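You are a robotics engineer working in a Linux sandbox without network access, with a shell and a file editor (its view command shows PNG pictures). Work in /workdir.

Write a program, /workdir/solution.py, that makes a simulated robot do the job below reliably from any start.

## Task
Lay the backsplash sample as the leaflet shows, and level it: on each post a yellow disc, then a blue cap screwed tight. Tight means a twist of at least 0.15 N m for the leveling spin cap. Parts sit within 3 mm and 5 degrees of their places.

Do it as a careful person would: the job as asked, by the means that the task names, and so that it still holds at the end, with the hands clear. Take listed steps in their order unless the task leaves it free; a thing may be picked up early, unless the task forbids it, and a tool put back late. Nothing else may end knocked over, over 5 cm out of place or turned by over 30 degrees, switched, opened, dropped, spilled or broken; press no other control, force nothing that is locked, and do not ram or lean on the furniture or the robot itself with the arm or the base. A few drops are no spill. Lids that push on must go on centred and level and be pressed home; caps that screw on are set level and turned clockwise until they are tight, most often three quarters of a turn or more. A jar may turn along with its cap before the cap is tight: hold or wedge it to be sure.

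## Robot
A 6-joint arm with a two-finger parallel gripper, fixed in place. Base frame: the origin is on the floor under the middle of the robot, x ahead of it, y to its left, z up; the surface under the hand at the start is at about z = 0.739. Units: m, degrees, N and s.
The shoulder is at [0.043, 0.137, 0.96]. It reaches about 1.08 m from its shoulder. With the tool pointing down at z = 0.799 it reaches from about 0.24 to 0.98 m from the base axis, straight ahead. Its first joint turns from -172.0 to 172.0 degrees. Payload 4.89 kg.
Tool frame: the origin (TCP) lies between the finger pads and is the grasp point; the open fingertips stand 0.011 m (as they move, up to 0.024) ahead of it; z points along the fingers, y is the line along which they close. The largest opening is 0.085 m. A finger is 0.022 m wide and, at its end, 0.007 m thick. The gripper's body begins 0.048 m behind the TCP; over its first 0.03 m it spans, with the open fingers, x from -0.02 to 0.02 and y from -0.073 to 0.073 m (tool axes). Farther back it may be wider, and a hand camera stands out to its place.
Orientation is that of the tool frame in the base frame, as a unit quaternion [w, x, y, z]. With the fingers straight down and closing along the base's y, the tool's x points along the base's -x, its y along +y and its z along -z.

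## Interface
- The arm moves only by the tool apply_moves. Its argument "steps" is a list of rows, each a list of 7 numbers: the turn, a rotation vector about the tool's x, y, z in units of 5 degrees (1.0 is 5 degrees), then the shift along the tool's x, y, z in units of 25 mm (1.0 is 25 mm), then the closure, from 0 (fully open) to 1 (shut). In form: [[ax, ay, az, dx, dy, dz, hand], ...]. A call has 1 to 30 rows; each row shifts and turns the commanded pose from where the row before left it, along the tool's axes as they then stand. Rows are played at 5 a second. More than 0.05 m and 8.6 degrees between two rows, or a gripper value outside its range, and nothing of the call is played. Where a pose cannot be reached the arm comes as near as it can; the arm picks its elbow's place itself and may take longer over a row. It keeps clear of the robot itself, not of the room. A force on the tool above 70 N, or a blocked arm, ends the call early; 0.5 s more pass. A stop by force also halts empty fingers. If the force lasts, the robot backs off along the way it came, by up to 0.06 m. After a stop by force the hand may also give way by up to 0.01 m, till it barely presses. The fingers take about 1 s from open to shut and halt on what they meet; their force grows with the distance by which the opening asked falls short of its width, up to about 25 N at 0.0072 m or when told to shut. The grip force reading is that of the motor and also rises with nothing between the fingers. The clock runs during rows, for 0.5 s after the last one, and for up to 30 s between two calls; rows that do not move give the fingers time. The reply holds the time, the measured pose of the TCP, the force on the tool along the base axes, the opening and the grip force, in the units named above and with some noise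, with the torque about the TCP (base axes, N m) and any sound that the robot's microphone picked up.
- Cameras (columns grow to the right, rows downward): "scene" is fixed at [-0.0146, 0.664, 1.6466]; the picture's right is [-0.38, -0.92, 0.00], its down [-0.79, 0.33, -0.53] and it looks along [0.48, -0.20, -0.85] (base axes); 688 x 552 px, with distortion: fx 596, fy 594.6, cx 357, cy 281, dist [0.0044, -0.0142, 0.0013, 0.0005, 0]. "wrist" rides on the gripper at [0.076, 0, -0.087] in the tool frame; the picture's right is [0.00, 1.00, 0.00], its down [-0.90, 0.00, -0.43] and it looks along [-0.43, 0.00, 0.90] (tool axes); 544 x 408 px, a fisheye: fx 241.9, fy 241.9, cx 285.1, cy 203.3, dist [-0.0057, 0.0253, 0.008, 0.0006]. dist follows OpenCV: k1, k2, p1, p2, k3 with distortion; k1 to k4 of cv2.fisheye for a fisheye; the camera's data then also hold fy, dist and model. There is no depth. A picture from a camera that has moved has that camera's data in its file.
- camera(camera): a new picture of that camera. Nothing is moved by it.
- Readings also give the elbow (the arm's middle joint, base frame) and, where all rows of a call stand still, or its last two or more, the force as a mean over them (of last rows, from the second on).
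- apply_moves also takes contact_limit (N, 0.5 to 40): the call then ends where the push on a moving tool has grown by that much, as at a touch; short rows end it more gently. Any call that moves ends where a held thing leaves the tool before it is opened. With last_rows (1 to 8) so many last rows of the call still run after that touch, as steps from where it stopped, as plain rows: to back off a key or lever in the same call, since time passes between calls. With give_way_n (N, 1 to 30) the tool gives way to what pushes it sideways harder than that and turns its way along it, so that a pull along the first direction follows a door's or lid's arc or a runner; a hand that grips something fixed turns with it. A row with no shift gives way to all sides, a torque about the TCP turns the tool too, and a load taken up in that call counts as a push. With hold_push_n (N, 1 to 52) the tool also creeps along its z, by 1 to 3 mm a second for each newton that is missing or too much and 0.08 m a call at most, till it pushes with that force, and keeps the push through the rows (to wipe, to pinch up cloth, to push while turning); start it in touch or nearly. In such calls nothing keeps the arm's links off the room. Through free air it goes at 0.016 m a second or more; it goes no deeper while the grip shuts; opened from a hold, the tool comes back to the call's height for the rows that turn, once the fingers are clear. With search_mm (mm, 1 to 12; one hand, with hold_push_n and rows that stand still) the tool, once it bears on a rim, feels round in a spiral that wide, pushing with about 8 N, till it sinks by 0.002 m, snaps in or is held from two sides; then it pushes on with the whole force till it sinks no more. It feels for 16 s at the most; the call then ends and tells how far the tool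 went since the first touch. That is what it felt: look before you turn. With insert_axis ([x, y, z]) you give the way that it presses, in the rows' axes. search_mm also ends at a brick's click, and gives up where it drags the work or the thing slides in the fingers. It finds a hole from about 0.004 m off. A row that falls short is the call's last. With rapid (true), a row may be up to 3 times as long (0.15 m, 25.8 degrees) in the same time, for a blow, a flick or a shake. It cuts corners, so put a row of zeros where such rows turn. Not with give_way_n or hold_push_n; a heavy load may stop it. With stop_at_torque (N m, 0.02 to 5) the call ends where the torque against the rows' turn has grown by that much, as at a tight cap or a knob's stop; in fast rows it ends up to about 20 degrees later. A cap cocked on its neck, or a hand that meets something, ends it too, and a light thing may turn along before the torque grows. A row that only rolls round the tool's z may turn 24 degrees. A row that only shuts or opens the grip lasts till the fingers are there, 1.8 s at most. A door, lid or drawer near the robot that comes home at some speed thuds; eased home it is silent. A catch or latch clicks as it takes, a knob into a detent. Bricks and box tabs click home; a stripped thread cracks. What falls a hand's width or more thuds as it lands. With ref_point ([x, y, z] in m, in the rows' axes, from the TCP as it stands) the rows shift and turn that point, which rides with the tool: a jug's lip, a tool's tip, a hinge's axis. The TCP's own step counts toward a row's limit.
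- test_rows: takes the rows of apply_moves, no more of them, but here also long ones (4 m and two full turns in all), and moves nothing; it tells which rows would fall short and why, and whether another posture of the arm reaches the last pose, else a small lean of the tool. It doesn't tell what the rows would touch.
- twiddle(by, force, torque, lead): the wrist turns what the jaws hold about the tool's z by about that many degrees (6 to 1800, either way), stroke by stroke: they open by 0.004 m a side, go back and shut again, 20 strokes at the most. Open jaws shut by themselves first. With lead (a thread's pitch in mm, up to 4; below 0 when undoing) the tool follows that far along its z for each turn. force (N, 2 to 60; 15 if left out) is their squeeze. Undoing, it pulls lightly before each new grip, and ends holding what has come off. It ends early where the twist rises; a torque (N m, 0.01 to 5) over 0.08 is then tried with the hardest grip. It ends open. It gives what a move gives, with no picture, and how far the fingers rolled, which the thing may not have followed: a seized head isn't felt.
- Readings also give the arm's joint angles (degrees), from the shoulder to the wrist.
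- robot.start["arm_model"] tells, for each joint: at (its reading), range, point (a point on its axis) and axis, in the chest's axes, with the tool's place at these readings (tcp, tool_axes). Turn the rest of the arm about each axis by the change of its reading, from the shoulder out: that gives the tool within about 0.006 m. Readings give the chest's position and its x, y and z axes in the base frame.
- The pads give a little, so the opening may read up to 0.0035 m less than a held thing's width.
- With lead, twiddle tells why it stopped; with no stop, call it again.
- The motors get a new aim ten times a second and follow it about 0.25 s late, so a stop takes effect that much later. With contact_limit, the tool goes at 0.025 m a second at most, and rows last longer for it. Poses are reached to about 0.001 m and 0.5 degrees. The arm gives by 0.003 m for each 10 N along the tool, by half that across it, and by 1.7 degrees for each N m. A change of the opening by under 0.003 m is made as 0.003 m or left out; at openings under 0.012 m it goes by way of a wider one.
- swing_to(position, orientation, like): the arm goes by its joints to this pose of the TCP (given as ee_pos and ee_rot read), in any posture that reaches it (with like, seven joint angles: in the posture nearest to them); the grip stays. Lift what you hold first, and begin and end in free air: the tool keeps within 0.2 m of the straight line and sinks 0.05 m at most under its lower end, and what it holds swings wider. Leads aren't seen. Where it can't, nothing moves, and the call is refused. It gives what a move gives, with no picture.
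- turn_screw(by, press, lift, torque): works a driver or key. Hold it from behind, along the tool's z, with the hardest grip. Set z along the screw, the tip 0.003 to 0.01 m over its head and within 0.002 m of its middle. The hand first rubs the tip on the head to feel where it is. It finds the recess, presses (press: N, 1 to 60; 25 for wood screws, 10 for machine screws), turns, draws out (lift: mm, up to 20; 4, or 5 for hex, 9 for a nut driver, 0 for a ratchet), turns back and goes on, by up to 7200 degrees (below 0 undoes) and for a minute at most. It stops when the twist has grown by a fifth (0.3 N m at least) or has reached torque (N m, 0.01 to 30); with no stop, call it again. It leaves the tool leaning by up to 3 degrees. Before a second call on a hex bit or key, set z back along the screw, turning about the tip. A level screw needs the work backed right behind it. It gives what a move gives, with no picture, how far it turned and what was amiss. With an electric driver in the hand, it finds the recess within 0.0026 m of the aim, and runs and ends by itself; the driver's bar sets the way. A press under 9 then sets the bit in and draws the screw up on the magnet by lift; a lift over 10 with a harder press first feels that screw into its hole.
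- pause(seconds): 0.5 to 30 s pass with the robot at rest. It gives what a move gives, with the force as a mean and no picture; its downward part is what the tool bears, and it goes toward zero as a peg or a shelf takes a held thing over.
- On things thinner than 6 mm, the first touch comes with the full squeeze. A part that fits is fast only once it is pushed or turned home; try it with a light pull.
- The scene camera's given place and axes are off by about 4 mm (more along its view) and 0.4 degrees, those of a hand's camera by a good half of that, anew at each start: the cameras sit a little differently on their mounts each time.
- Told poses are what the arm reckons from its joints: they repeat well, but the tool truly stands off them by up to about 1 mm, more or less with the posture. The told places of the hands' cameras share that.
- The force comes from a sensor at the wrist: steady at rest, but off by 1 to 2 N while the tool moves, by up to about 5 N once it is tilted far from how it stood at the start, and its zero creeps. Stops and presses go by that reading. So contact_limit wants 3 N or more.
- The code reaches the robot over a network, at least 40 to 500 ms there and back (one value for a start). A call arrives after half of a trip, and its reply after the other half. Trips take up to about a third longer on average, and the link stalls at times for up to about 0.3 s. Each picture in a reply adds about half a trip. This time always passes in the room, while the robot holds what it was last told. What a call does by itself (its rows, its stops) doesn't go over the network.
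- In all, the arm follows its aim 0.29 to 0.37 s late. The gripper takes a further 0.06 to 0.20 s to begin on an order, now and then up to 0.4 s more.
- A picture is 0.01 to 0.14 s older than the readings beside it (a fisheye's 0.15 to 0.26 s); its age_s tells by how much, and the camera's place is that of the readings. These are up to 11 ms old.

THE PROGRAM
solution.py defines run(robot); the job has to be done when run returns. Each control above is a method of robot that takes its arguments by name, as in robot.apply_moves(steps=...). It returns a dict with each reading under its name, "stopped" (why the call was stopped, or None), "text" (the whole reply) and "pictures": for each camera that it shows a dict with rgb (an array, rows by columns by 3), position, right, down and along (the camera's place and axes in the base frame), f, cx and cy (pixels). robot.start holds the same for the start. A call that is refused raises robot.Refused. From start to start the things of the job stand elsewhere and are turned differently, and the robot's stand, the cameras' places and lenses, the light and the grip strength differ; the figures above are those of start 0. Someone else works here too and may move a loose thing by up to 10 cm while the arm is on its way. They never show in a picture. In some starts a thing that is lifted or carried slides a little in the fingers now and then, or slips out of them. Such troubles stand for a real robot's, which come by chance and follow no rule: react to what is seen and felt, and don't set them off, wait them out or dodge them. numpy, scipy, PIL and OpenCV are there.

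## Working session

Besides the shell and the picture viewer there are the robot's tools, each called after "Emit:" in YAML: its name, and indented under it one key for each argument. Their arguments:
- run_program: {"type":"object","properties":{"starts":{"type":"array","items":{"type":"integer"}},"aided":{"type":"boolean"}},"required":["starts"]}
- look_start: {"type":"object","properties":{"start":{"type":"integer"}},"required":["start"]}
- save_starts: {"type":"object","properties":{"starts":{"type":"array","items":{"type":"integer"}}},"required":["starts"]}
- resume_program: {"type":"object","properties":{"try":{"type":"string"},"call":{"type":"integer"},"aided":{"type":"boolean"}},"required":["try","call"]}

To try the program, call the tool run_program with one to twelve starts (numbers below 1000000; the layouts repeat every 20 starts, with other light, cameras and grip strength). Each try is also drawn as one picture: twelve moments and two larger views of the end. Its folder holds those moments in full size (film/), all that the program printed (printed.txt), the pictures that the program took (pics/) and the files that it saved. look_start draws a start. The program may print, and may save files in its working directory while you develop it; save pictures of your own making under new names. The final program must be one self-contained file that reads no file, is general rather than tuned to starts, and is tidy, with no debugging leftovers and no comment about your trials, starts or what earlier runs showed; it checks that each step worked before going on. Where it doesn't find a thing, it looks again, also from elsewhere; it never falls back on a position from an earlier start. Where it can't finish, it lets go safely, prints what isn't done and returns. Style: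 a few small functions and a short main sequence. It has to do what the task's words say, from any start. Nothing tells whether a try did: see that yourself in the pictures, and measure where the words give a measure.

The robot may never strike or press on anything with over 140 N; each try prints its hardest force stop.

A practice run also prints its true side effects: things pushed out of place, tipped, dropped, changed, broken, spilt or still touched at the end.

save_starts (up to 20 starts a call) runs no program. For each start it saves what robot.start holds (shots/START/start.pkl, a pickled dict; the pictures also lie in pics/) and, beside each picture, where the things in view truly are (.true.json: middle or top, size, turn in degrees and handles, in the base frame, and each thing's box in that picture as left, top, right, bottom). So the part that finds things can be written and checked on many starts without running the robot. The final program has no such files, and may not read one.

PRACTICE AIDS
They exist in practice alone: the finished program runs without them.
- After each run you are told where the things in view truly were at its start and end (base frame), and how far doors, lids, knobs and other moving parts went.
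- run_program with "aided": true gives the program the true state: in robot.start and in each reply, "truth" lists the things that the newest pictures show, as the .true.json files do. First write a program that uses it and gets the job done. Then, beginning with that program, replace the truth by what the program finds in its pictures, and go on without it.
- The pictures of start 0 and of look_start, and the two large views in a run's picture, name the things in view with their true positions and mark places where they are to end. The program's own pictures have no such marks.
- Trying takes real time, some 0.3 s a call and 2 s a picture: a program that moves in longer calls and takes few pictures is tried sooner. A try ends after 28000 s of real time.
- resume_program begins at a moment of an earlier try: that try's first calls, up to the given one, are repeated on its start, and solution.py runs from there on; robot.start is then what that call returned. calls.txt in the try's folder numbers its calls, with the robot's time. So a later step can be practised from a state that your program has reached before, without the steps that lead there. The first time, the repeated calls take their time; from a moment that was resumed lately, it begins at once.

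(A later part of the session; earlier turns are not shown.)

Emit:
run_program:
  starts: [0]
  aided: true

```text
start 0: the program ran to its end; ended at 58 s after 39 calls; force stops 0; side effects: none; picture: runs/002_start0/film.png
truly, at the start (base frame, m): slim white tile middle [0.312, 0.521, 0.764], turned -52.0 degrees; slim white tile middle [0.658, 0.08, 0.764], turned -52.0 degrees; green half tile middle [0.765, 0.203, 0.764], turned -52.0 degrees; slim green tile middle [0.375, 0.57, 0.764], turned -52.0 degrees; green half tile middle [0.828, 0.252, 0.764], turned -52.0 degrees; slim white tile middle [0.438, 0.62, 0.764], turned -52.0 degrees; slim white tile middle [0.721, 0.13, 0.764], turned -52.0 degrees; brown liner tile middle [0.489, 0.66, 0.766], turned -52.0 degrees; brown liner tile middle [0.528, 0.691, 0.766], turned -52.0 degrees; glaze shield disc middle [0.247, 0.628, 0.761], turned -52.0 degrees; glaze shield disc middle [0.306, 0.675, 0.761], turned -52.0 degrees; glaze shield disc middle [0.365, 0.721, 0.761], turned -52.0 degrees; glaze shield disc middle [0.424, 0.767, 0.761], turned -52.0 degrees; leveling spin cap middle [0.746, -0.029, 0.762], turned 134.0 degrees; leveling spin cap middle [0.916, 0.116, 0.762], turned -36.0 degrees; leveling spin cap middle [0.901, 0.209, 0.762], turned -12.0 degrees
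truly, at the end (base frame, m): slim white tile middle [0.312, 0.521, 0.764], turned -52.0 degrees; slim white tile middle [0.658, 0.08, 0.764], turned -52.0 degrees; green half tile middle [0.765, 0.203, 0.764], turned -52.0 degrees; slim green tile middle [0.375, 0.57, 0.764], turned -52.0 degrees; green half tile middle [0.828, 0.252, 0.764], turned -52.0 degrees; slim white tile middle [0.438, 0.62, 0.764], turned -52.0 degrees; slim white tile middle [0.721, 0.13, 0.764], turned -52.0 degrees; brown liner tile middle [0.489, 0.66, 0.766], turned -52.0 degrees; brown liner tile middle [0.528, 0.691, 0.766], turned -52.0 degrees; glaze shield disc middle [0.247, 0.628, 0.761], turned -52.0 degrees; glaze shield disc middle [0.306, 0.675, 0.761], turned -52.0 degrees; glaze shield disc middle [0.365, 0.721, 0.761], turned -52.0 degrees; glaze shield disc middle [0.424, 0.767, 0.761], turned -52.0 degrees; leveling spin cap middle [0.746, -0.029, 0.762], turned 134.0 degrees; leveling spin cap middle [0.858, 0.181, 0.762], turned -37.0 degrees; leveling spin cap middle [0.901, 0.209, 0.762], turned -12.0 degrees
m white tile', 'centre': [0.721, 0.13, 0.764], 'size': [0.15, 0.05, 0.01], 'yaw': -52.0, 'tilt': 0, 'foot_top_z': [0.759, 0.769]}, {'name': 'brown liner tile', 'centre': [0.489, 0.66, 0.766], 'size': [0.15, 0.02, 0.015], 'yaw': -52.0, 'tilt': 0, 'foot_top_z': [0.759, 0.774]}, {'name': 'brown liner tile', 'centre': [0.528, 0.691, 0.766], 'size': [0.15, 0.02, 0.015], 'yaw': -52.0, 'tilt': 0, 'foot_top_z': [0.759, 0.774]}, {'name': 'glaze shield disc', 'centre': [0.247, 0.628, 0.761], 'size': [0.04, 0.04, 0.004], 'yaw': -52.0, 'tilt': 0, 'foot_top_z': [0.759, 0.763]}, {'name': 'glaze shield disc', 'centre': [0.306, 0.675, 0.761], 'size': [0.04, 0.04, 0.004], 'yaw':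 -52.0, 'tilt': 0, 'foot_top_z': [0.759, 0.763]}, {'name': 'glaze shield disc', 'centre': [0.365, 0.721, 0.761], 'size': [0.04, 0.04, 0.004], 'yaw': -52.0, 'tilt': 0, 'foot_top_z': [0.759, 0.763]}, {'name': 'glaze shield disc', 'centre': [0.424, 0.767, 0.761], 'size': [0.04, 0.04, 0.004], 'yaw': -52.0, 'tilt': 0, 'foot_top_z': [0.759, 0.763]}, {'name': 'leveling spin cap', 'centre': [0.746, -0.029, 0.762], 'size': [0.036, 0.036, 0.022], 'yaw': 134.0, 'tilt': 0, 'foot_top_z': [0.751, 0.773]}, {'name': 'leveling spin cap', 'centre': [0.858, 0.181, 0.762], 'size': [0.036, 0.036, 0.022], 'yaw': -37.0, 'tilt': 0, 'foot_top_z': [0.751, 0.773]}, {'name': 'leveling spin cap', 'centre': [0.901, 0.209, 0.762], 'size': [0.036, 0.036, 0.022], 'yaw': -12.0, 'tilt': 0, 'foot_top_z': [0.751, 0.773]}]
go t=44.7 [0.9156 0.1168 0.814 ] err [-0.044   0.0252  0.6   ] [ 0.0502  0.103  -0.0486] F [0.2, 0.2, 0.0] [-0.03, 0.02, 0.02] open 0.0605 0.0 None []
go t=46.8 [0.9156 0.1168 0.814 ] err [0.056  0.0252 0.6   ] [ 0.0502  0.103  -0.0486] F [0.3, 0.6, 0.3] [-0.09, 0.05, 0.01] open 0.0504 0.0 None []
go t=49.1 [0.9156 0.1168 0.814 ] err [0.056  0.0252 0.6   ] [ 0.0502  0.103  -0.0486] F [0.3, 0.3, 0.4] [-0.04, 0.05, 0.01] open 0.04 0.0 None []
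go t=51.2 [0.9156 0.1168 0.814 ] err [0.056  0.0252 0.6   ] [ 0.0502  0.103  -0.0486] F [0.3, 0.5, 0.2] [-0.06, 0.05, 0.01] open 0.03 0.1 None []
go t=53.1 [0.9156 0.1168 0.814 ] err [0.056  0.0252 0.7   ] [ 0.0502  0.103  -0.0486] F [0.3, 0.2, 0.5] [-0.02, 0.04, 0.02] open 0.0199 0.0 None []
go t=55.4 [0.9156 0.1168 0.814 ] err [0.056  0.0252 0.7   ] [ 0.0502  0.103  -0.0486] F [0.4, 0.6, 0.5] [-0.09, 0.05, 0.01] open 0.0101 0.1 None []
go t=57.3 [0.9156 0.1168 0.814 ] err [0.056  0.0252 0.8   ] [ 0.0502  0.103  -0.0486] F [0.2, 0.4, 0.4] [-0.07, 0.03, 0.01] open 0.0 19.5 None []
```

```bash
cd /workdir; ls runs/002_start0 runs/002_start0/pics; cut -c1-330 runs/002_start0/printed.txt; cat runs/002_start0/calls.txt | cut -c1-150 | head -8
```

```text
runs/002_start0:
calls.txt
film
film.png
log.pkl
pics
printed.txt
solution.py

runs/002_start0/pics:
000_scene.json
000_scene.png
000_wrist.json
000_wrist.png
002_wrist.json
002_wrist.png
006_wrist.json
006_wrist.png
009_wrist.json
009_wrist.png
013_wrist.json
013_wrist.png
017_wrist.json
017_wrist.png
020_wrist.json
020_wrist.png
024_wrist.json
024_wrist.png
028_wrist.json
028_wrist.png
029_scene.json
029_scene.png
033_wrist.json
033_wrist.png
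035_wrist.json
035_wrist.png
039_wrist.json
039_wrist.png
044_wrist.json
044_wrist.png
047_wrist.json
047_wrist.png
go t=2.2 [0.5474 0.3494 0.964 ] err [ 0.5148  0.743  -0.1   ] [ 0.3592 -0.0477 -0.0486] F [-0.4, 0.2, 0.3] [-0.02, -0.05, 0.01] open 0.0851 0.0 None []
clock: 2.2
ee_pos: [0.5479, 0.3501, 0.9639]
ee_rot: [-0.001, 0.438, 0.899, -0.003]
contact_force: [-0.4, 0.2, 0.3]
ft_torque: [-0.02, -0.05, 0.01]
opening: 0.0851
finger_force: 0.0
joint angles: [22.8, 17.6, 0.0, 96.3, 113.6, 90.1, 74.8]
elbow: [0.1761, 0.0558, 1.3648]
joints allow a turn about the tool's z of: [100.0, -250.0]
chest position: [-0.0001, 0.0001, 0.9601]
chest axes: [[1.0, 0.0001, 0.0001], [-0.0001, 1.0, -0.0001], [-0.0001, 0.0001, 1.0]]
dict_keys(['stopped', 'text', 'clock', 'ee_pos', 'ee_rot', 'contact_force', 'ft_torque', 'opening', 'finger_force', 'joint angles', 'elbow', "joints allow a turn about the tool's z of", 'chest position', 'chest axes', 'truth', 'pictures'])
taken
dict_keys(['stopped', 'text', 'taken', 'truth', 'pictures', 'tag', 'last'])
go t=4.1 [0.5474 0.3494 0.864 ] err [-0.4852 -0.257  -0.7   ] [ 0.2562  0.0025 -0.0486] F [0.3, 0.0, 0.5] [0.0, 0.03, 0.02] open 0.0851 0.1 None []
go t=5.6 [0.5474 0.3494 0.844 ] err [ 0.1148  0.343  -0.3   ] [ 0.1532  0.0528 -0.0486] F [0.0, 0.3, 0.5] [-0.04, -0.01, 0.01] open 0.0851 0.1 None []
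[('slim white tile', [0.312, 0.521, 0.764]), ('slim white tile', [0.658, 0.08, 0.764]), ('green half tile', [0.765, 0.203, 0.764]), ('slim green tile', [0.375, 0.57, 0.764]), ('green half tile', [0.828, 0.252, 0.764]), ('slim white tile', [0.438, 0.62, 0.764]), ('slim white tile', [0.721, 0.13, 0.764]), ('brown liner tile', [0.4
go t=7.4 [0.4981 0.4124 0.864 ] err [-0.0323  0.9022  0.5   ] [ 0.2059 -0.1004 -0.2017] F [0.2, -0.2, -0.3] [0.05, 0.02, 0.01] open 0.0851 0.0 None []
go t=8.9 [0.4981 0.4124 0.824 ] err [ 0.2677  0.4022 -0.1   ] [ 0.2561  0.0025 -0.2017] F [0.7, -0.1, 0.6] [0.01, 0.09, 0.02] open 0.0851 0.0 None []
[('slim white tile', [0.312, 0.521, 0.764]), ('slim white tile', [0.658, 0.08, 0.764]), ('green half tile', [0.765, 0.203, 0.764]), ('slim green tile', [0.375, 0.57, 0.764]), ('green half tile', [0.828, 0.252, 0.764]), ('slim white tile', [0.438, 0.62, 0.764]), ('slim white tile', [0.721, 0.13, 0.764]), ('brown liner tile', [0.4
go t=12.1 [0.375 0.57  0.864] err [ 1.2  0.2 -0.1] [ 0.2561  0.0025 -0.2017] F [0.9, 0.3, 0.0] [-0.03, 0.13, 0.01] open 0.0851 0.0 None []
go t=14.4 [0.375 0.57  0.824] err [ 0.2  0.7 -0.2] [ 0.1532  0.0528 -0.0486] F [-0.1, -0.1, 0.1] [0.03, -0.02, 0.02] open 0.0851 0.1 None []
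[('slim white tile', [0.312, 0.521, 0.764]), ('slim white tile', [0.658, 0.08, 0.764]), ('green half tile', [0.765, 0.203, 0.764]), ('slim green tile', [0.375, 0.57, 0.764]), ('green half tile', [0.828, 0.252, 0.764]), ('slim white tile', [0.438, 0.62, 0.764]), ('slim white tile', [0.721, 0.13, 0.764]), ('brown liner tile', [0.4
go t=16.4 [0.3059 0.6747 0.864 ] err [0.1776 0.742  0.    ] [ 0.2061 -0.1005 -0.1516] F [0.4, -0.2, -0.4] [0.05, 0.04, 0.01] open 0.0851 0.1 None []
go t=18.1 [0.3059 0.6747 0.804 ] err [ 0.2776  0.742  -0.4   ] [ 0.2563  0.0025 -0.1516] F [-0.3, -0.2, 0.3] [0.04, -0.04, 0.02] open 0.0851 0.1 None []
[('slim white tile', [0.312, 0.521, 0.764]), ('slim white tile', [0.658, 0.08, 0.764]), ('green half tile', [0.765, 0.203, 0.764]), ('slim green tile', [0.375, 0.57, 0.764]), ('green half tile', [0.828, 0.252, 0.764]), ('slim white tile', [0.438, 0.62, 0.764]), ('slim white tile', [0.721, 0.13, 0.764]), ('brown liner tile', [0.4
go t=20.6 [0.4893 0.6593 0.864 ] err [ 0.3384  0.2291 -0.1   ] [ 0.3064  0.1055 -0.0486] F [-0.1, 0.3, 0.2] [-0.03, -0.01, 0.01] open 0.0851 0.0 None []
go t=22.2 [0.4893 0.6593 0.814 ] err [0.1384 0.3291 0.1   ] [ 0.1532  0.0527 -0.2017] F [0.2, -0.1, 0.0] [0.02, 0.02, 0.03] open 0.0851 0.0 None []
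[('slim white tile', [0.312, 0.521, 0.764]), ('slim white tile', [0.658, 0.08, 0.764]), ('green half tile', [0.765, 0.203, 0.764]), ('slim green tile', [0.375, 0.57, 0.764]), ('green half tile', [0.828, 0.252, 0.764]), ('slim white tile', [0.438, 0.62, 0.764]), ('slim white tile', [0.721, 0.13, 0.764]), ('brown liner tile', [0.4
go t=25.2 [0.5474 0.3494 0.914 ] err [ 0.3148 -0.057   0.3   ] [ 0.1005  0.206  -0.0486] F [0.1, 0.4, -0.4] [-0.06, 0.02, 0.01] open 0.0851 0.0 None []
go t=28.9 [0.5474 0.3494 0.844 ] err [ 0.4148  0.343  -0.3   ] [0.0337 0.2539 0.0795] F [0.0, 0.2, 0.2] [-0.02, 0.0, 0.01] open 0.0851 0.0 None []
go t=30.6 [0.5474 0.3494 0.914 ] err [-0.4852  0.143   0.9   ] [-0.0373  0.1084  0.1879] F [0.3, 0.2, 0.0] [-0.03, 0.04, 0.01] open 0.0851 0.0 None []
go t=32.7 [0.6498 0.4294 0.914 ] err [0.4734 0.507  0.1   ] [0.3242 0.0586 0.1677] F [0.9, -0.4, -1.0] [0.05, 0.08, 0.07] open 0.0851 0.1 None []
[{'name': 'slim white tile', 'centre': [0.312, 0.521, 0.764], 'size': [0.15, 0.05, 0.01], 'yaw': -52.0, 'tilt': 0, 'foot_top_z': [0.759, 0.769]}, {'name': 'slim white tile', 'centre': [0.658, 0.08, 0.764], 'size': [0.15, 0.05, 0.01], 'yaw': -52.0, 'tilt': 0, 'foot_top_z': [0.759, 0.769]}, {'name': 'green half tile', 'centre': [0
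go t=36.8 [0.5474 0.3494 0.914 ] err [-0.5852  0.043   0.6   ] [ 0.0502  0.103  -0.0486] F [1.0, 0.3, 0.2] [-0.04, 0.13, 0.01] open 0.0851 0.0 None []
go t=39.9 [0.854  0.1194 0.914 ] err [-0.281   0.0408 -0.1   ] [ 0.0502  0.103  -0.0486] F [0.1, 0.4, -0.2] [-0.06, 0.03, 0.01] open 0.0851 0.1 None []
[{'name': 'slim white tile', 'centre': [0.312, 0.521, 0.764], 'size': [0.15, 0.05, 0.01], 'yaw': -52.0, 'tilt': 0, 'foot_top_z': [0.759, 0.769]}, {'name': 'slim white tile', 'centre': [0.658, 0.08, 0.764], 'size': [0.15, 0.05, 0.01], 'yaw': -52.0, 'tilt': 0, 'foot_top_z': [0.759, 0.769]}, {'name': 'green half tile', 'centre': [0
go t=42.2 [0.9156 0.1168 0.814 ] err [0.156  0.0252 0.8   ] [ 0.0502  0.103  -0.0486] F [0.2, 0.0, 0.1] [0.0, 0.02, 0.01] open 0.0851 0.1 None []
[{'name': 'slim white tile', 'centre': [0.312, 0.521, 0.764], 'size': [0.15, 0.05, 0.01], 'yaw': -52.0, 'tilt': 0, 'foot_top_z': [0.759, 0.769]}, {'name': 'slim white tile', 'centre': [0.658, 0.08, 0.764], 'size': [0.15, 0.05, 0.01], 'yaw': -52.0, 'tilt': 0, 'foot_top_z': [0.759, 0.769]}, {'name': 'green half tile', 'centre': [0
go t=44.7 [0.9156 0.1168 0.814 ] err [-0.044   0.0252  0.6   ] [ 0.0502  0.103  -0.0486] F [0.2, 0.2, 0.0] [-0.03, 0.02, 0.02] open 0.0605 0.0 None []
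go t=46.8 [0.9156 0.1168 0.814 ] err [0.056  0.0252 0.6   ] [ 0.0502  0.103  -0.0486] F [0.3, 0.6, 0.3] [-0.09, 0.05, 0.01] open 0.0504 0.0 None []
go t=49.1 [0.9156 0.1168 0.814 ] err [0.056  0.0252 0.6   ] [ 0.0502  0.103  -0.0486] F [0.3, 0.3, 0.4] [-0.04, 0.05, 0.01] open 0.04 0.0 None []
go t=51.2 [0.9156 0.1168 0.814 ] err [0.056  0.0252 0.6   ] [ 0.0502  0.103  -0.0486] F [0.3, 0.5, 0.2] [-0.06, 0.05, 0.01] open 0.03 0.1 None []
go t=53.1 [0.9156 0.1168 0.814 ] err [0.056  0.0252 0.7   ] [ 0.0502  0.103  -0.0486] F [0.3, 0.2, 0.5] [-0.02, 0.04, 0.02] open 0.0199 0.0 None []
go t=55.4 [0.9156 0.1168 0.814 ] err [0.056  0.0252 0.7   ] [ 0.0502  0.103  -0.0486] F [0.4, 0.6, 0.5] [-0.09, 0.05, 0.01] open 0.0101 0.1 None []
go t=57.3 [0.9156 0.1168 0.814 ] err [0.056  0.0252 0.8   ] [ 0.0502  0.103  -0.0486] F [0.2, 0.4, 0.4] [-0.07, 0.03, 0.01] open 0.0 19.5 None []
1 2.2 s apply_moves
2 2.5 s camera
3 4.1 s apply_moves
4 5.6 s apply_moves
5 5.9 s camera
6 7.4 s apply_moves
7 8.9 s apply_moves
8 9.2 s camera
```

View /workdir/runs/002_start0/film.png

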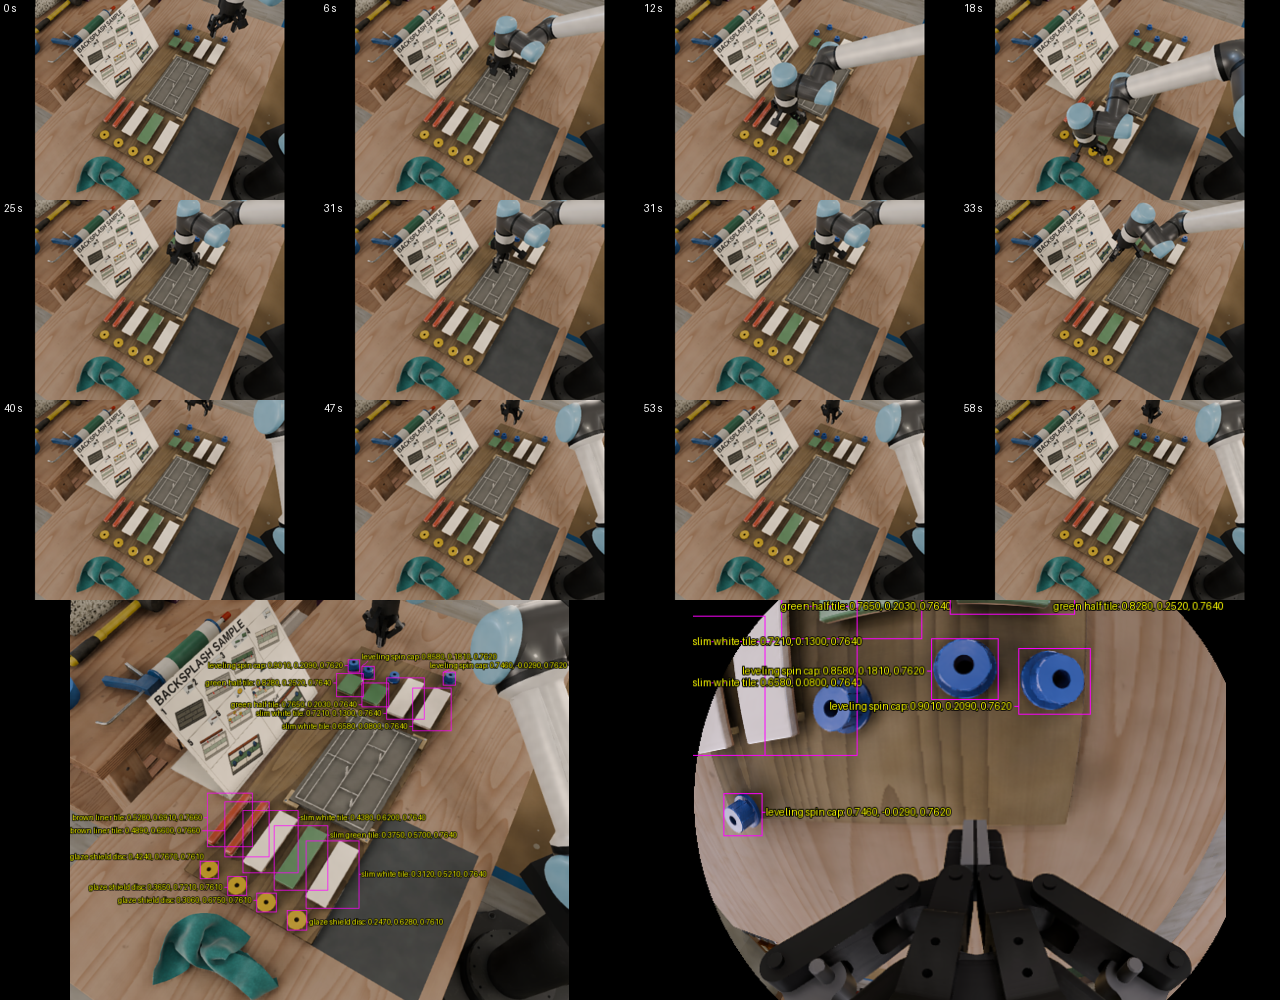

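```bash
cd /workdir; cat > tmp/mont.py <<'E'
import sys,cv2,numpy as np
# usage: out scale cols [crop=x0,y0,x1,y1] files...
out,sc,cols=sys.argv[1],float(sys.argv[2]),int(sys.argv[3]); fs=sys.argv[4:]
crop=None
if fs[0].startswith('crop='): crop=[int(v) for v in fs[0][5:].split(',')]; fs=fs[1:]
ims=[]
for f in fs:
    im=cv2.imread(f)
    if crop: im=im[crop[1]:crop[3],crop[0]:crop[2]]
    im=cv2.resize(im,None,fx=sc,fy=sc,interpolation=cv2.INTER_CUBIC if sc>1 else cv2.INTER_AREA)
    if ims: im=cv2.resize(im,ims[0].shape[1::-1])
    cv2.putText(im,f.replace('runs/','').replace('pics/','').replace('.png',''),(3,14),0,.45,(0,255,255),1)
    ims.append(im)
while len(ims)%cols: ims.append(0*ims[0])
cv2.imwrite(out,np.vstack([np.hstack(ims[i:i+cols]) for i in range(0,len(ims),cols)]))
E
p=runs/002_start0/pics; python3 tmp/mont.py tmp/a.png 1.7 2 $p/{002,006,009,024}_wrist.png; python3 tmp/mont.py tmp/b.png 1.7 2 $p/{013,017,020,028}_wrist.png
```

```text
(no output)
```

View /workdir/tmp/a.png

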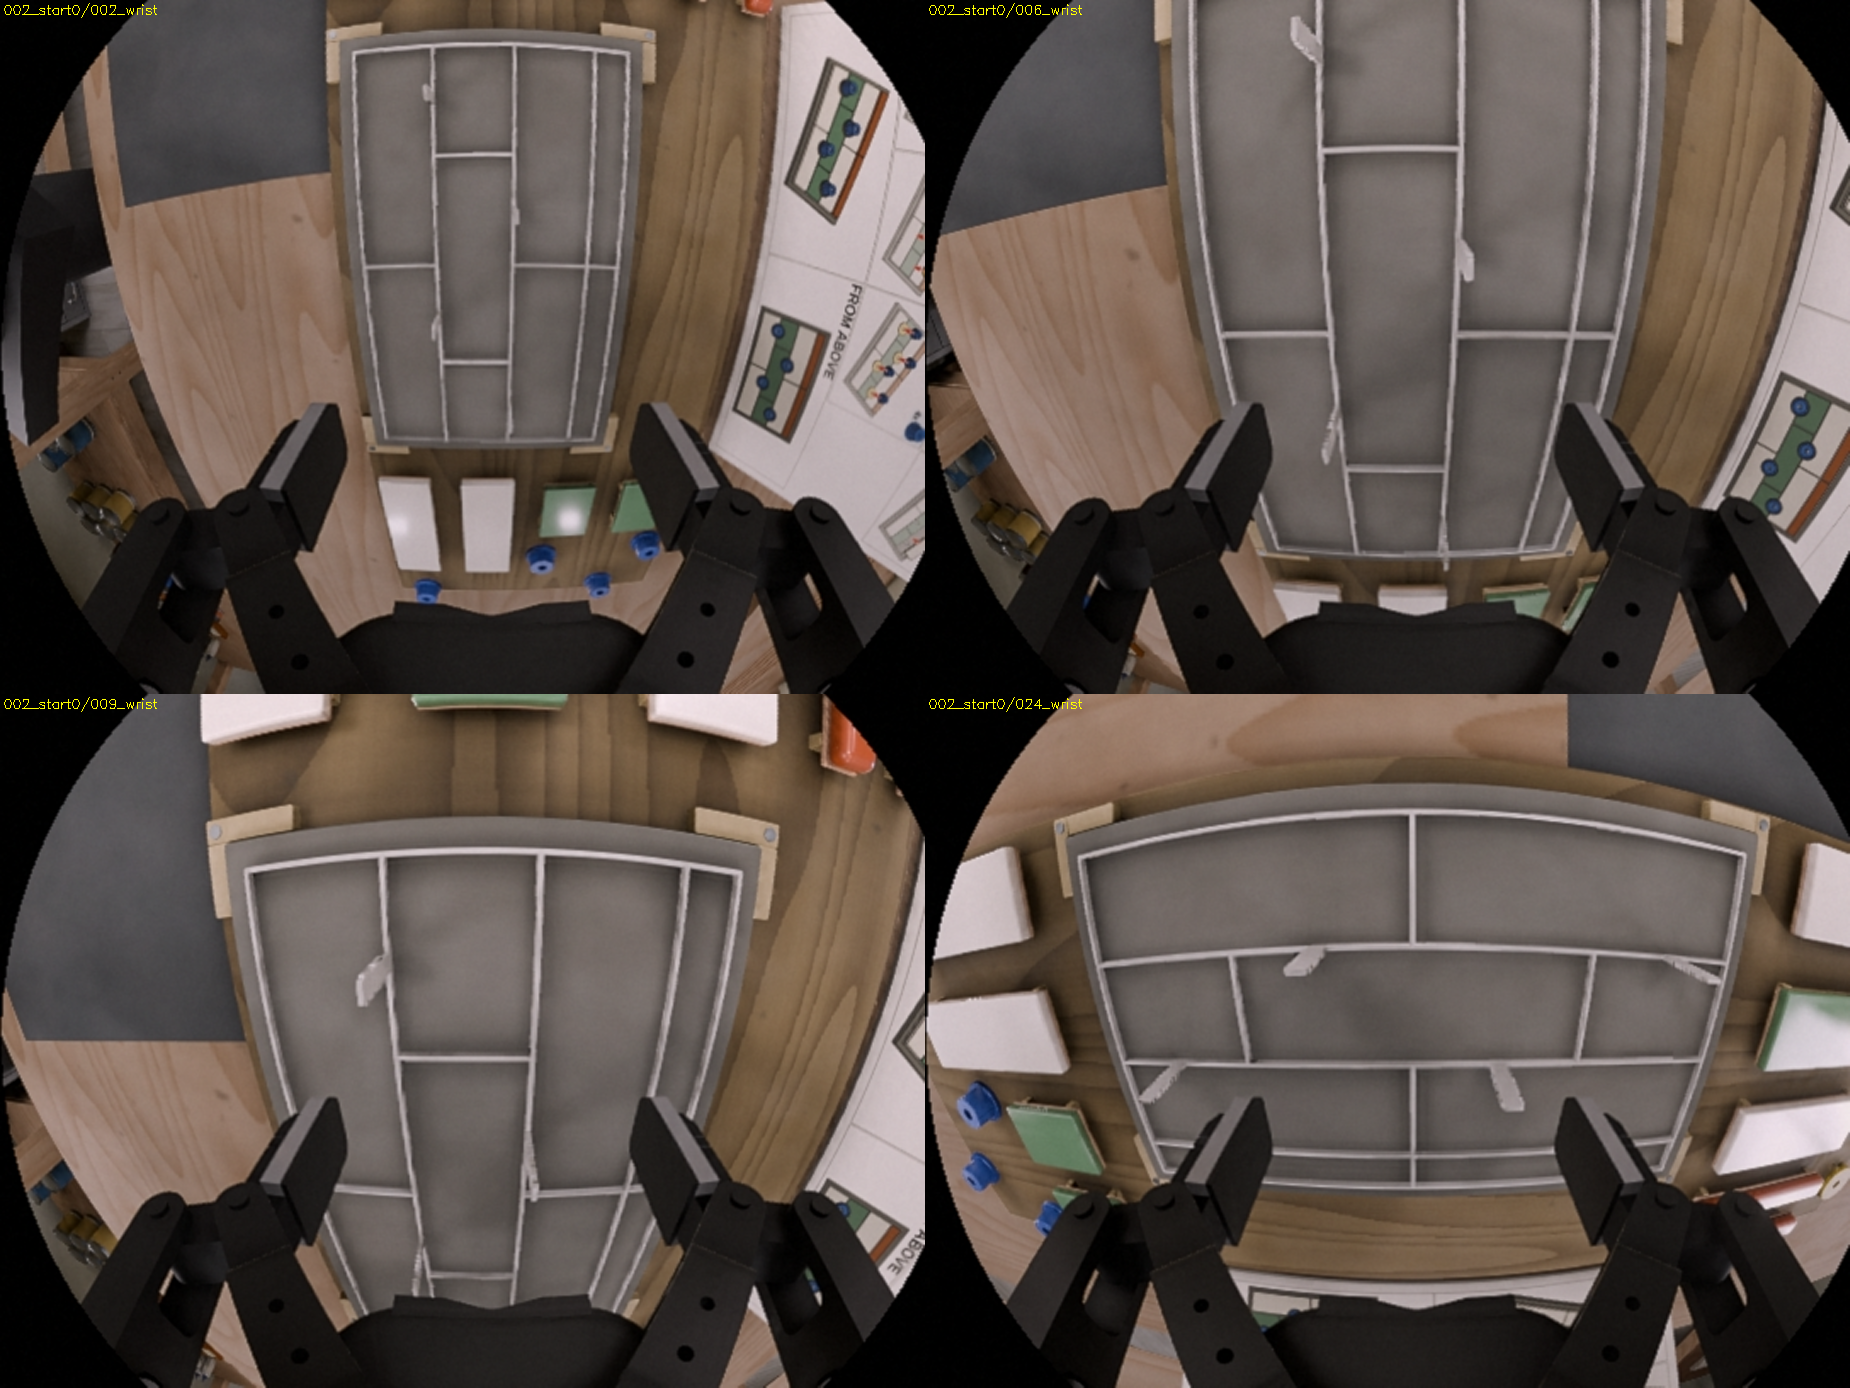

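View /workdir/tmp/b.png

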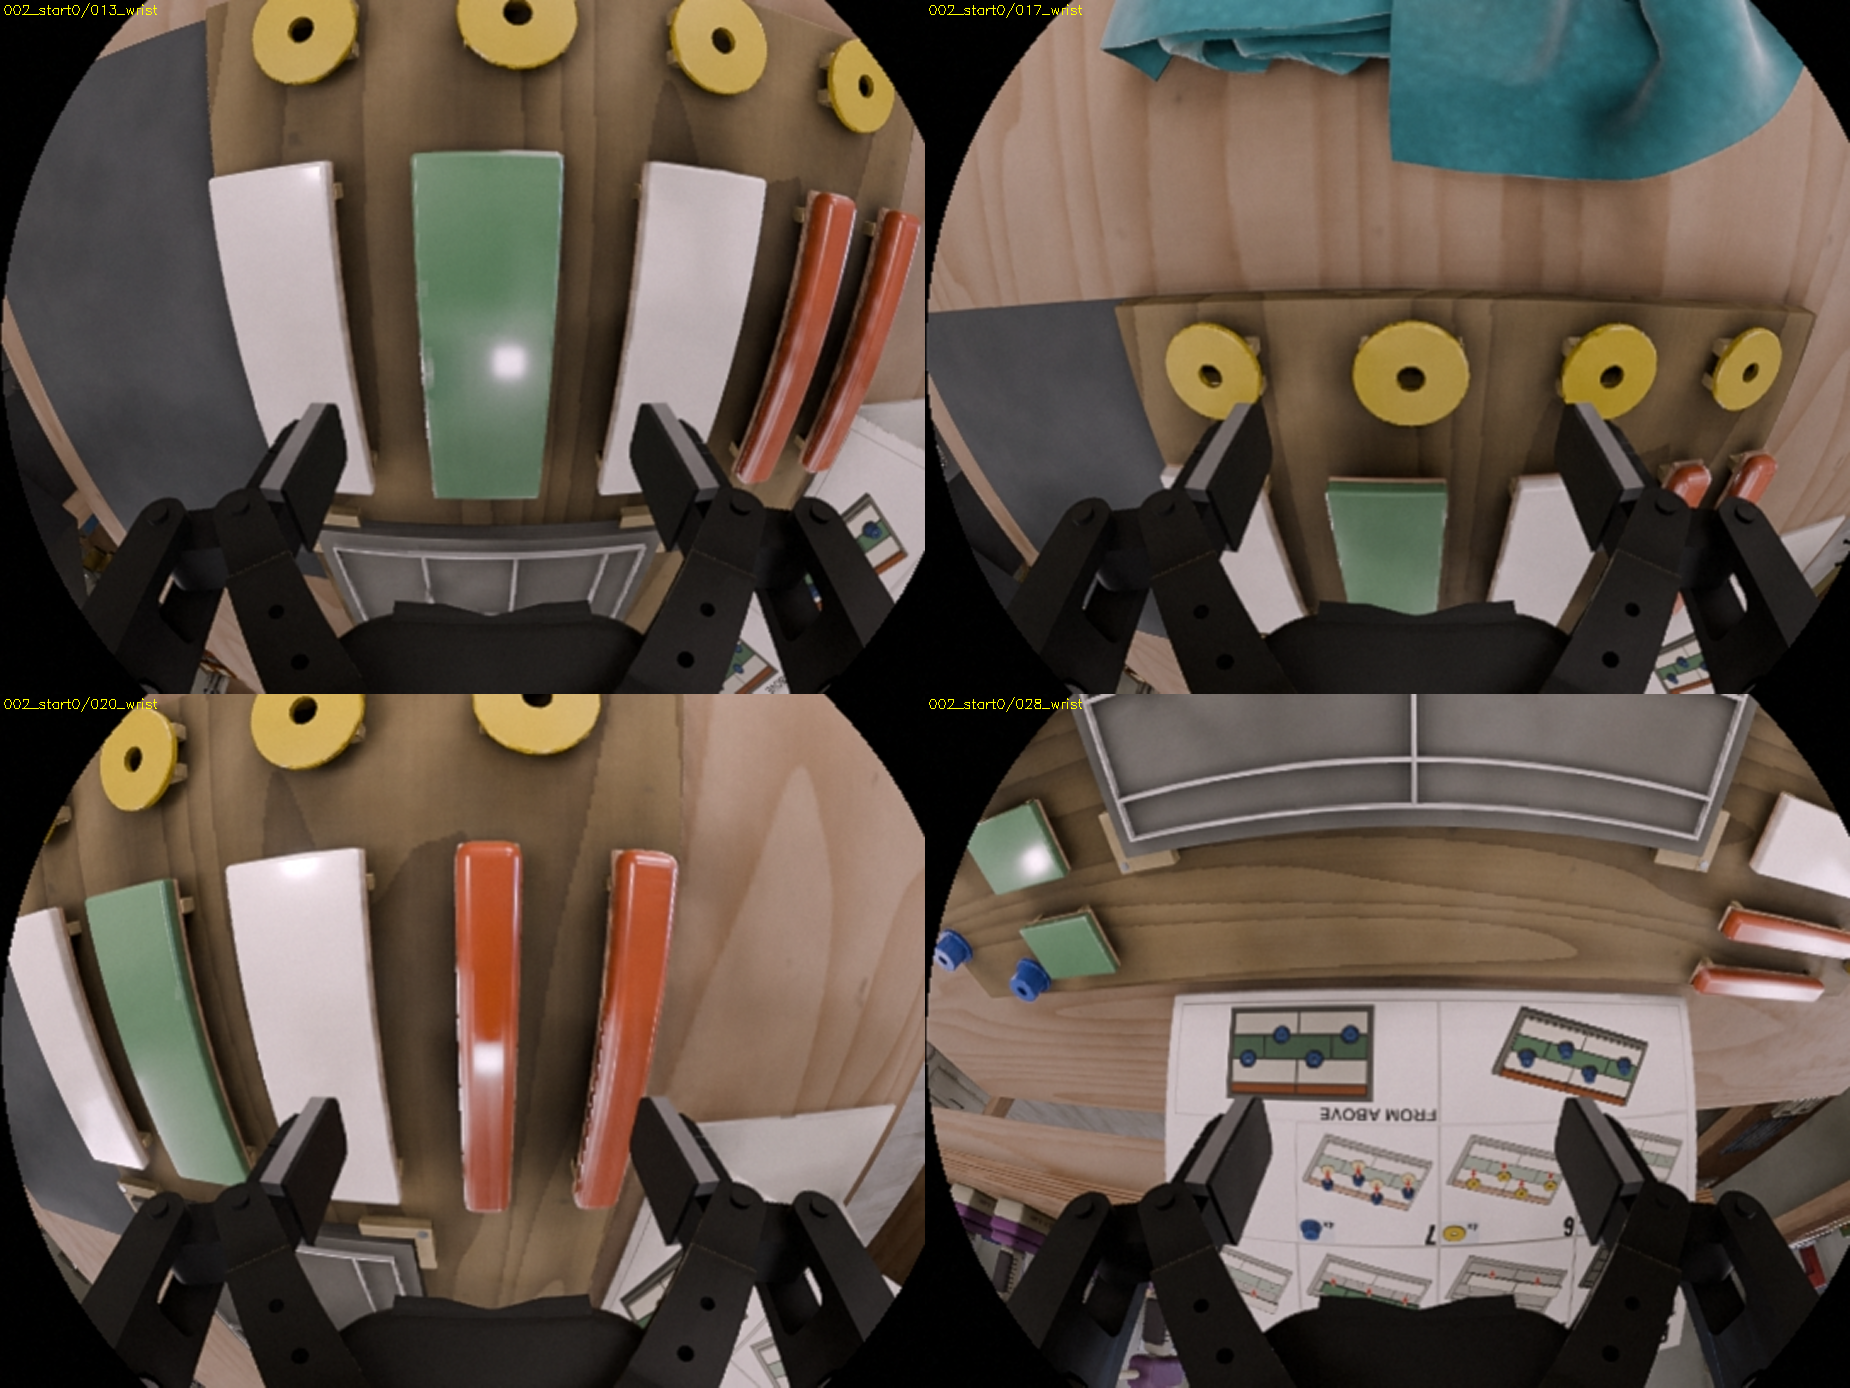

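```bash
cd /workdir; cat > dev/vis0.py <<'E'
import numpy as np, cv2, pickle, json
from scipy.spatial.transform import Rotation as Rot
np.set_printoptions(precision=4,suppress=True,linewidth=200)
def axes(p):
    A=np.array([p['right'],p['down'],p['along']],float).T
    u,_,v=np.linalg.svd(A); return u@v
def project(p,X,R=None,c=None):
    R=axes(p) if R is None else R; c=np.array(p['position']) if c is None else c
    q=(np.asarray(X)-c)@R; k=p['dist']
    if p['model']=='fisheye':
        r=np.hypot(q[...,0],q[...,1])+1e-12; t=np.arctan2(r,q[...,2]); t2=t*t
        s=t*(1+t2*(k[0]+t2*(k[1]+t2*(k[2]+t2*k[3]))))/r; x,y=q[...,0]*s,q[...,1]*s
    else:
        a,b=q[...,0]/q[...,2],q[...,1]/q[...,2]; r2=a*a+b*b; s=1+r2*(k[0]+r2*(k[1]+r2*k[4]))
        x=a*s+2*k[2]*a*b+k[3]*(r2+2*a*a); y=b*s+k[2]*(r2+2*b*b)+2*k[3]*a*b
    return np.stack([p['f']*x+p['cx'],p['fy']*y+p['cy']],-1)
def plane(p,o,ex,ey,xr,yr,res):
    xs=np.arange(xr[0],xr[1],res); ys=np.arange(yr[1],yr[0],-res)
    X=o+xs[None,:,None]*ex+ys[:,None,None]*ey
    uv=project(p,X).astype(np.float32)
    return cv2.remap(p['rgb'],uv[...,0],uv[...,1],cv2.INTER_CUBIC)
def frame(s):
    T=json.load(open(f'/workdir/shots/{s}/pics/000_scene.true.json'))['things']
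    return frame_of(T)
NOM=np.array([(0,-.08),(.56,-.08),(.53,.08),(0,0),(.53,.16),(0,.08),(.56,0),(0,.145),(0,.195),(-.125,-.065),(-.125,.01),(-.125,.085),(-.125,.16)])
def frame_of(T):
    C=np.array([t['centre'] for t in T[:13]])
    a=(C[:,0]+1j*C[:,1]); b=NOM[:,0]+1j*NOM[:,1]
    rot=np.sum((a-a.mean())*np.conj(b-b.mean())); rot/=abs(rot); o=a.mean()-rot*b.mean()
    return np.array([o.real,o.imag,C[0,2]]),Rot.from_euler('z',np.angle(rot)).as_matrix(),np.abs(o+rot*b-a).max()
E
cat > tmp/t.py <<'E'
import sys; sys.path.insert(0,'dev')
from vis0 import *
L=pickle.load(open('runs/002_start0/log.pkl','rb'))
o,P,e=frame(0); print(o,e)
print({k:v for k,v in L[0]['pictures']['wrist'].items() if k!='rgb'})
ims=[plane(L[i]['pictures']['wrist'],o+[0,0,.003],P[:,0],P[:,1],(.09,.47),(-.13,.13),.0005) for i in (0,1,2,6)]
cv2.imwrite('tmp/a.png',np.vstack([np.hstack(ims[:2]),np.hstack(ims[2:])])[:,:,::-1])
ims=[]
for s in range(20):
    o,P,e=frame(s); print(s,o,np.degrees(np.arctan2(P[1,0],P[0,0])),e)
    d=pickle.load(open(f'shots/{s}/start.pkl','rb'))
    ims.append(plane(d['pictures']['scene'],o+[0,0,.003],P[:,0],P[:,1],(.09,.47),(-.13,.13),.001))
cv2.imwrite('tmp/b.png',np.vstack([np.hstack(ims[i:i+4]) for i in range(0,20,4)])[:,:,::-1])
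E
python3 tmp/t.py
```

```text
[0.3751 0.5703 0.764 ] 0.000565153031249112
{'position': array([0.5015, 0.4087, 1.0505]), 'right': array([ 0.7867,  0.6172, -0.0044]), 'down': array([ 0.5583, -0.7085,  0.4316]), 'along': array([ 0.2634, -0.342 , -0.902 ]), 'f': 241.9, 'cx': 285.1, 'cy': 203.3, 'fy': 241.9, 'dist': array([-0.0057,  0.0253,  0.008 ,  0.0006]), 'model': 'fisheye', 'age_s': 0.239}
0 [0.3751 0.5703 0.764 ] -51.86937891005528 0.000565153031249112
1 [0.401  0.5205 0.757 ] -50.2503219517721 0.0005961282984557518
2 [0.6123 0.149  0.768 ] -96.66746850169261 0.0005240574295131841
3 [0.3645 0.5487 0.757 ] -50.63955282596585 0.0005551022027732786
4 [0.4171 0.638  0.767 ] -48.66290341464581 0.0006034052641510256
5 [0.1755 0.6366 0.759 ] -40.17219440613442 0.0006730424257350787
6 [0.2503 0.6256 0.773 ] -44.62842310193153 0.000651305157016243
7 [0.313  0.6683 0.765 ] -38.83915468228341 0.0005133152935471493
8 [0.137  0.6597 0.759 ] -38.68483676671107 0.0006144485024982842
9 [0.3513 0.7015 0.755 ] -48.81654085013777 0.0005736168090387702
10 [0.2677 0.6184 0.769 ] -49.617634915385395 0.0005363705496567808
11 [0.2773 0.6685 0.771 ] -39.89403867882602 0.0006331656900448403
12 [0.3052 0.584  0.759 ] -42.626522362878845 0.0006777292320250053
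13 [0.2705 0.6323 0.77  ] -44.61400907108154 0.000597492905508422
14 [0.36   0.6398 0.757 ] -50.7989550811201 0.0005755691547551175
15 [0.331  0.6308 0.768 ] -50.46891181361237 0.000617445344796776
16 [0.1793 0.6291 0.766 ] -40.12489863698114 0.0006073519874389768
17 [0.1641 0.6457 0.759 ] -38.28203259441929 0.0005872891500593103
18 [0.3007 0.6504 0.762 ] -51.43320285391807 0.0005887602437476017
19 [0.1806 0.6283 0.76  ] -38.486057699652854 0.0005382203602113502
```

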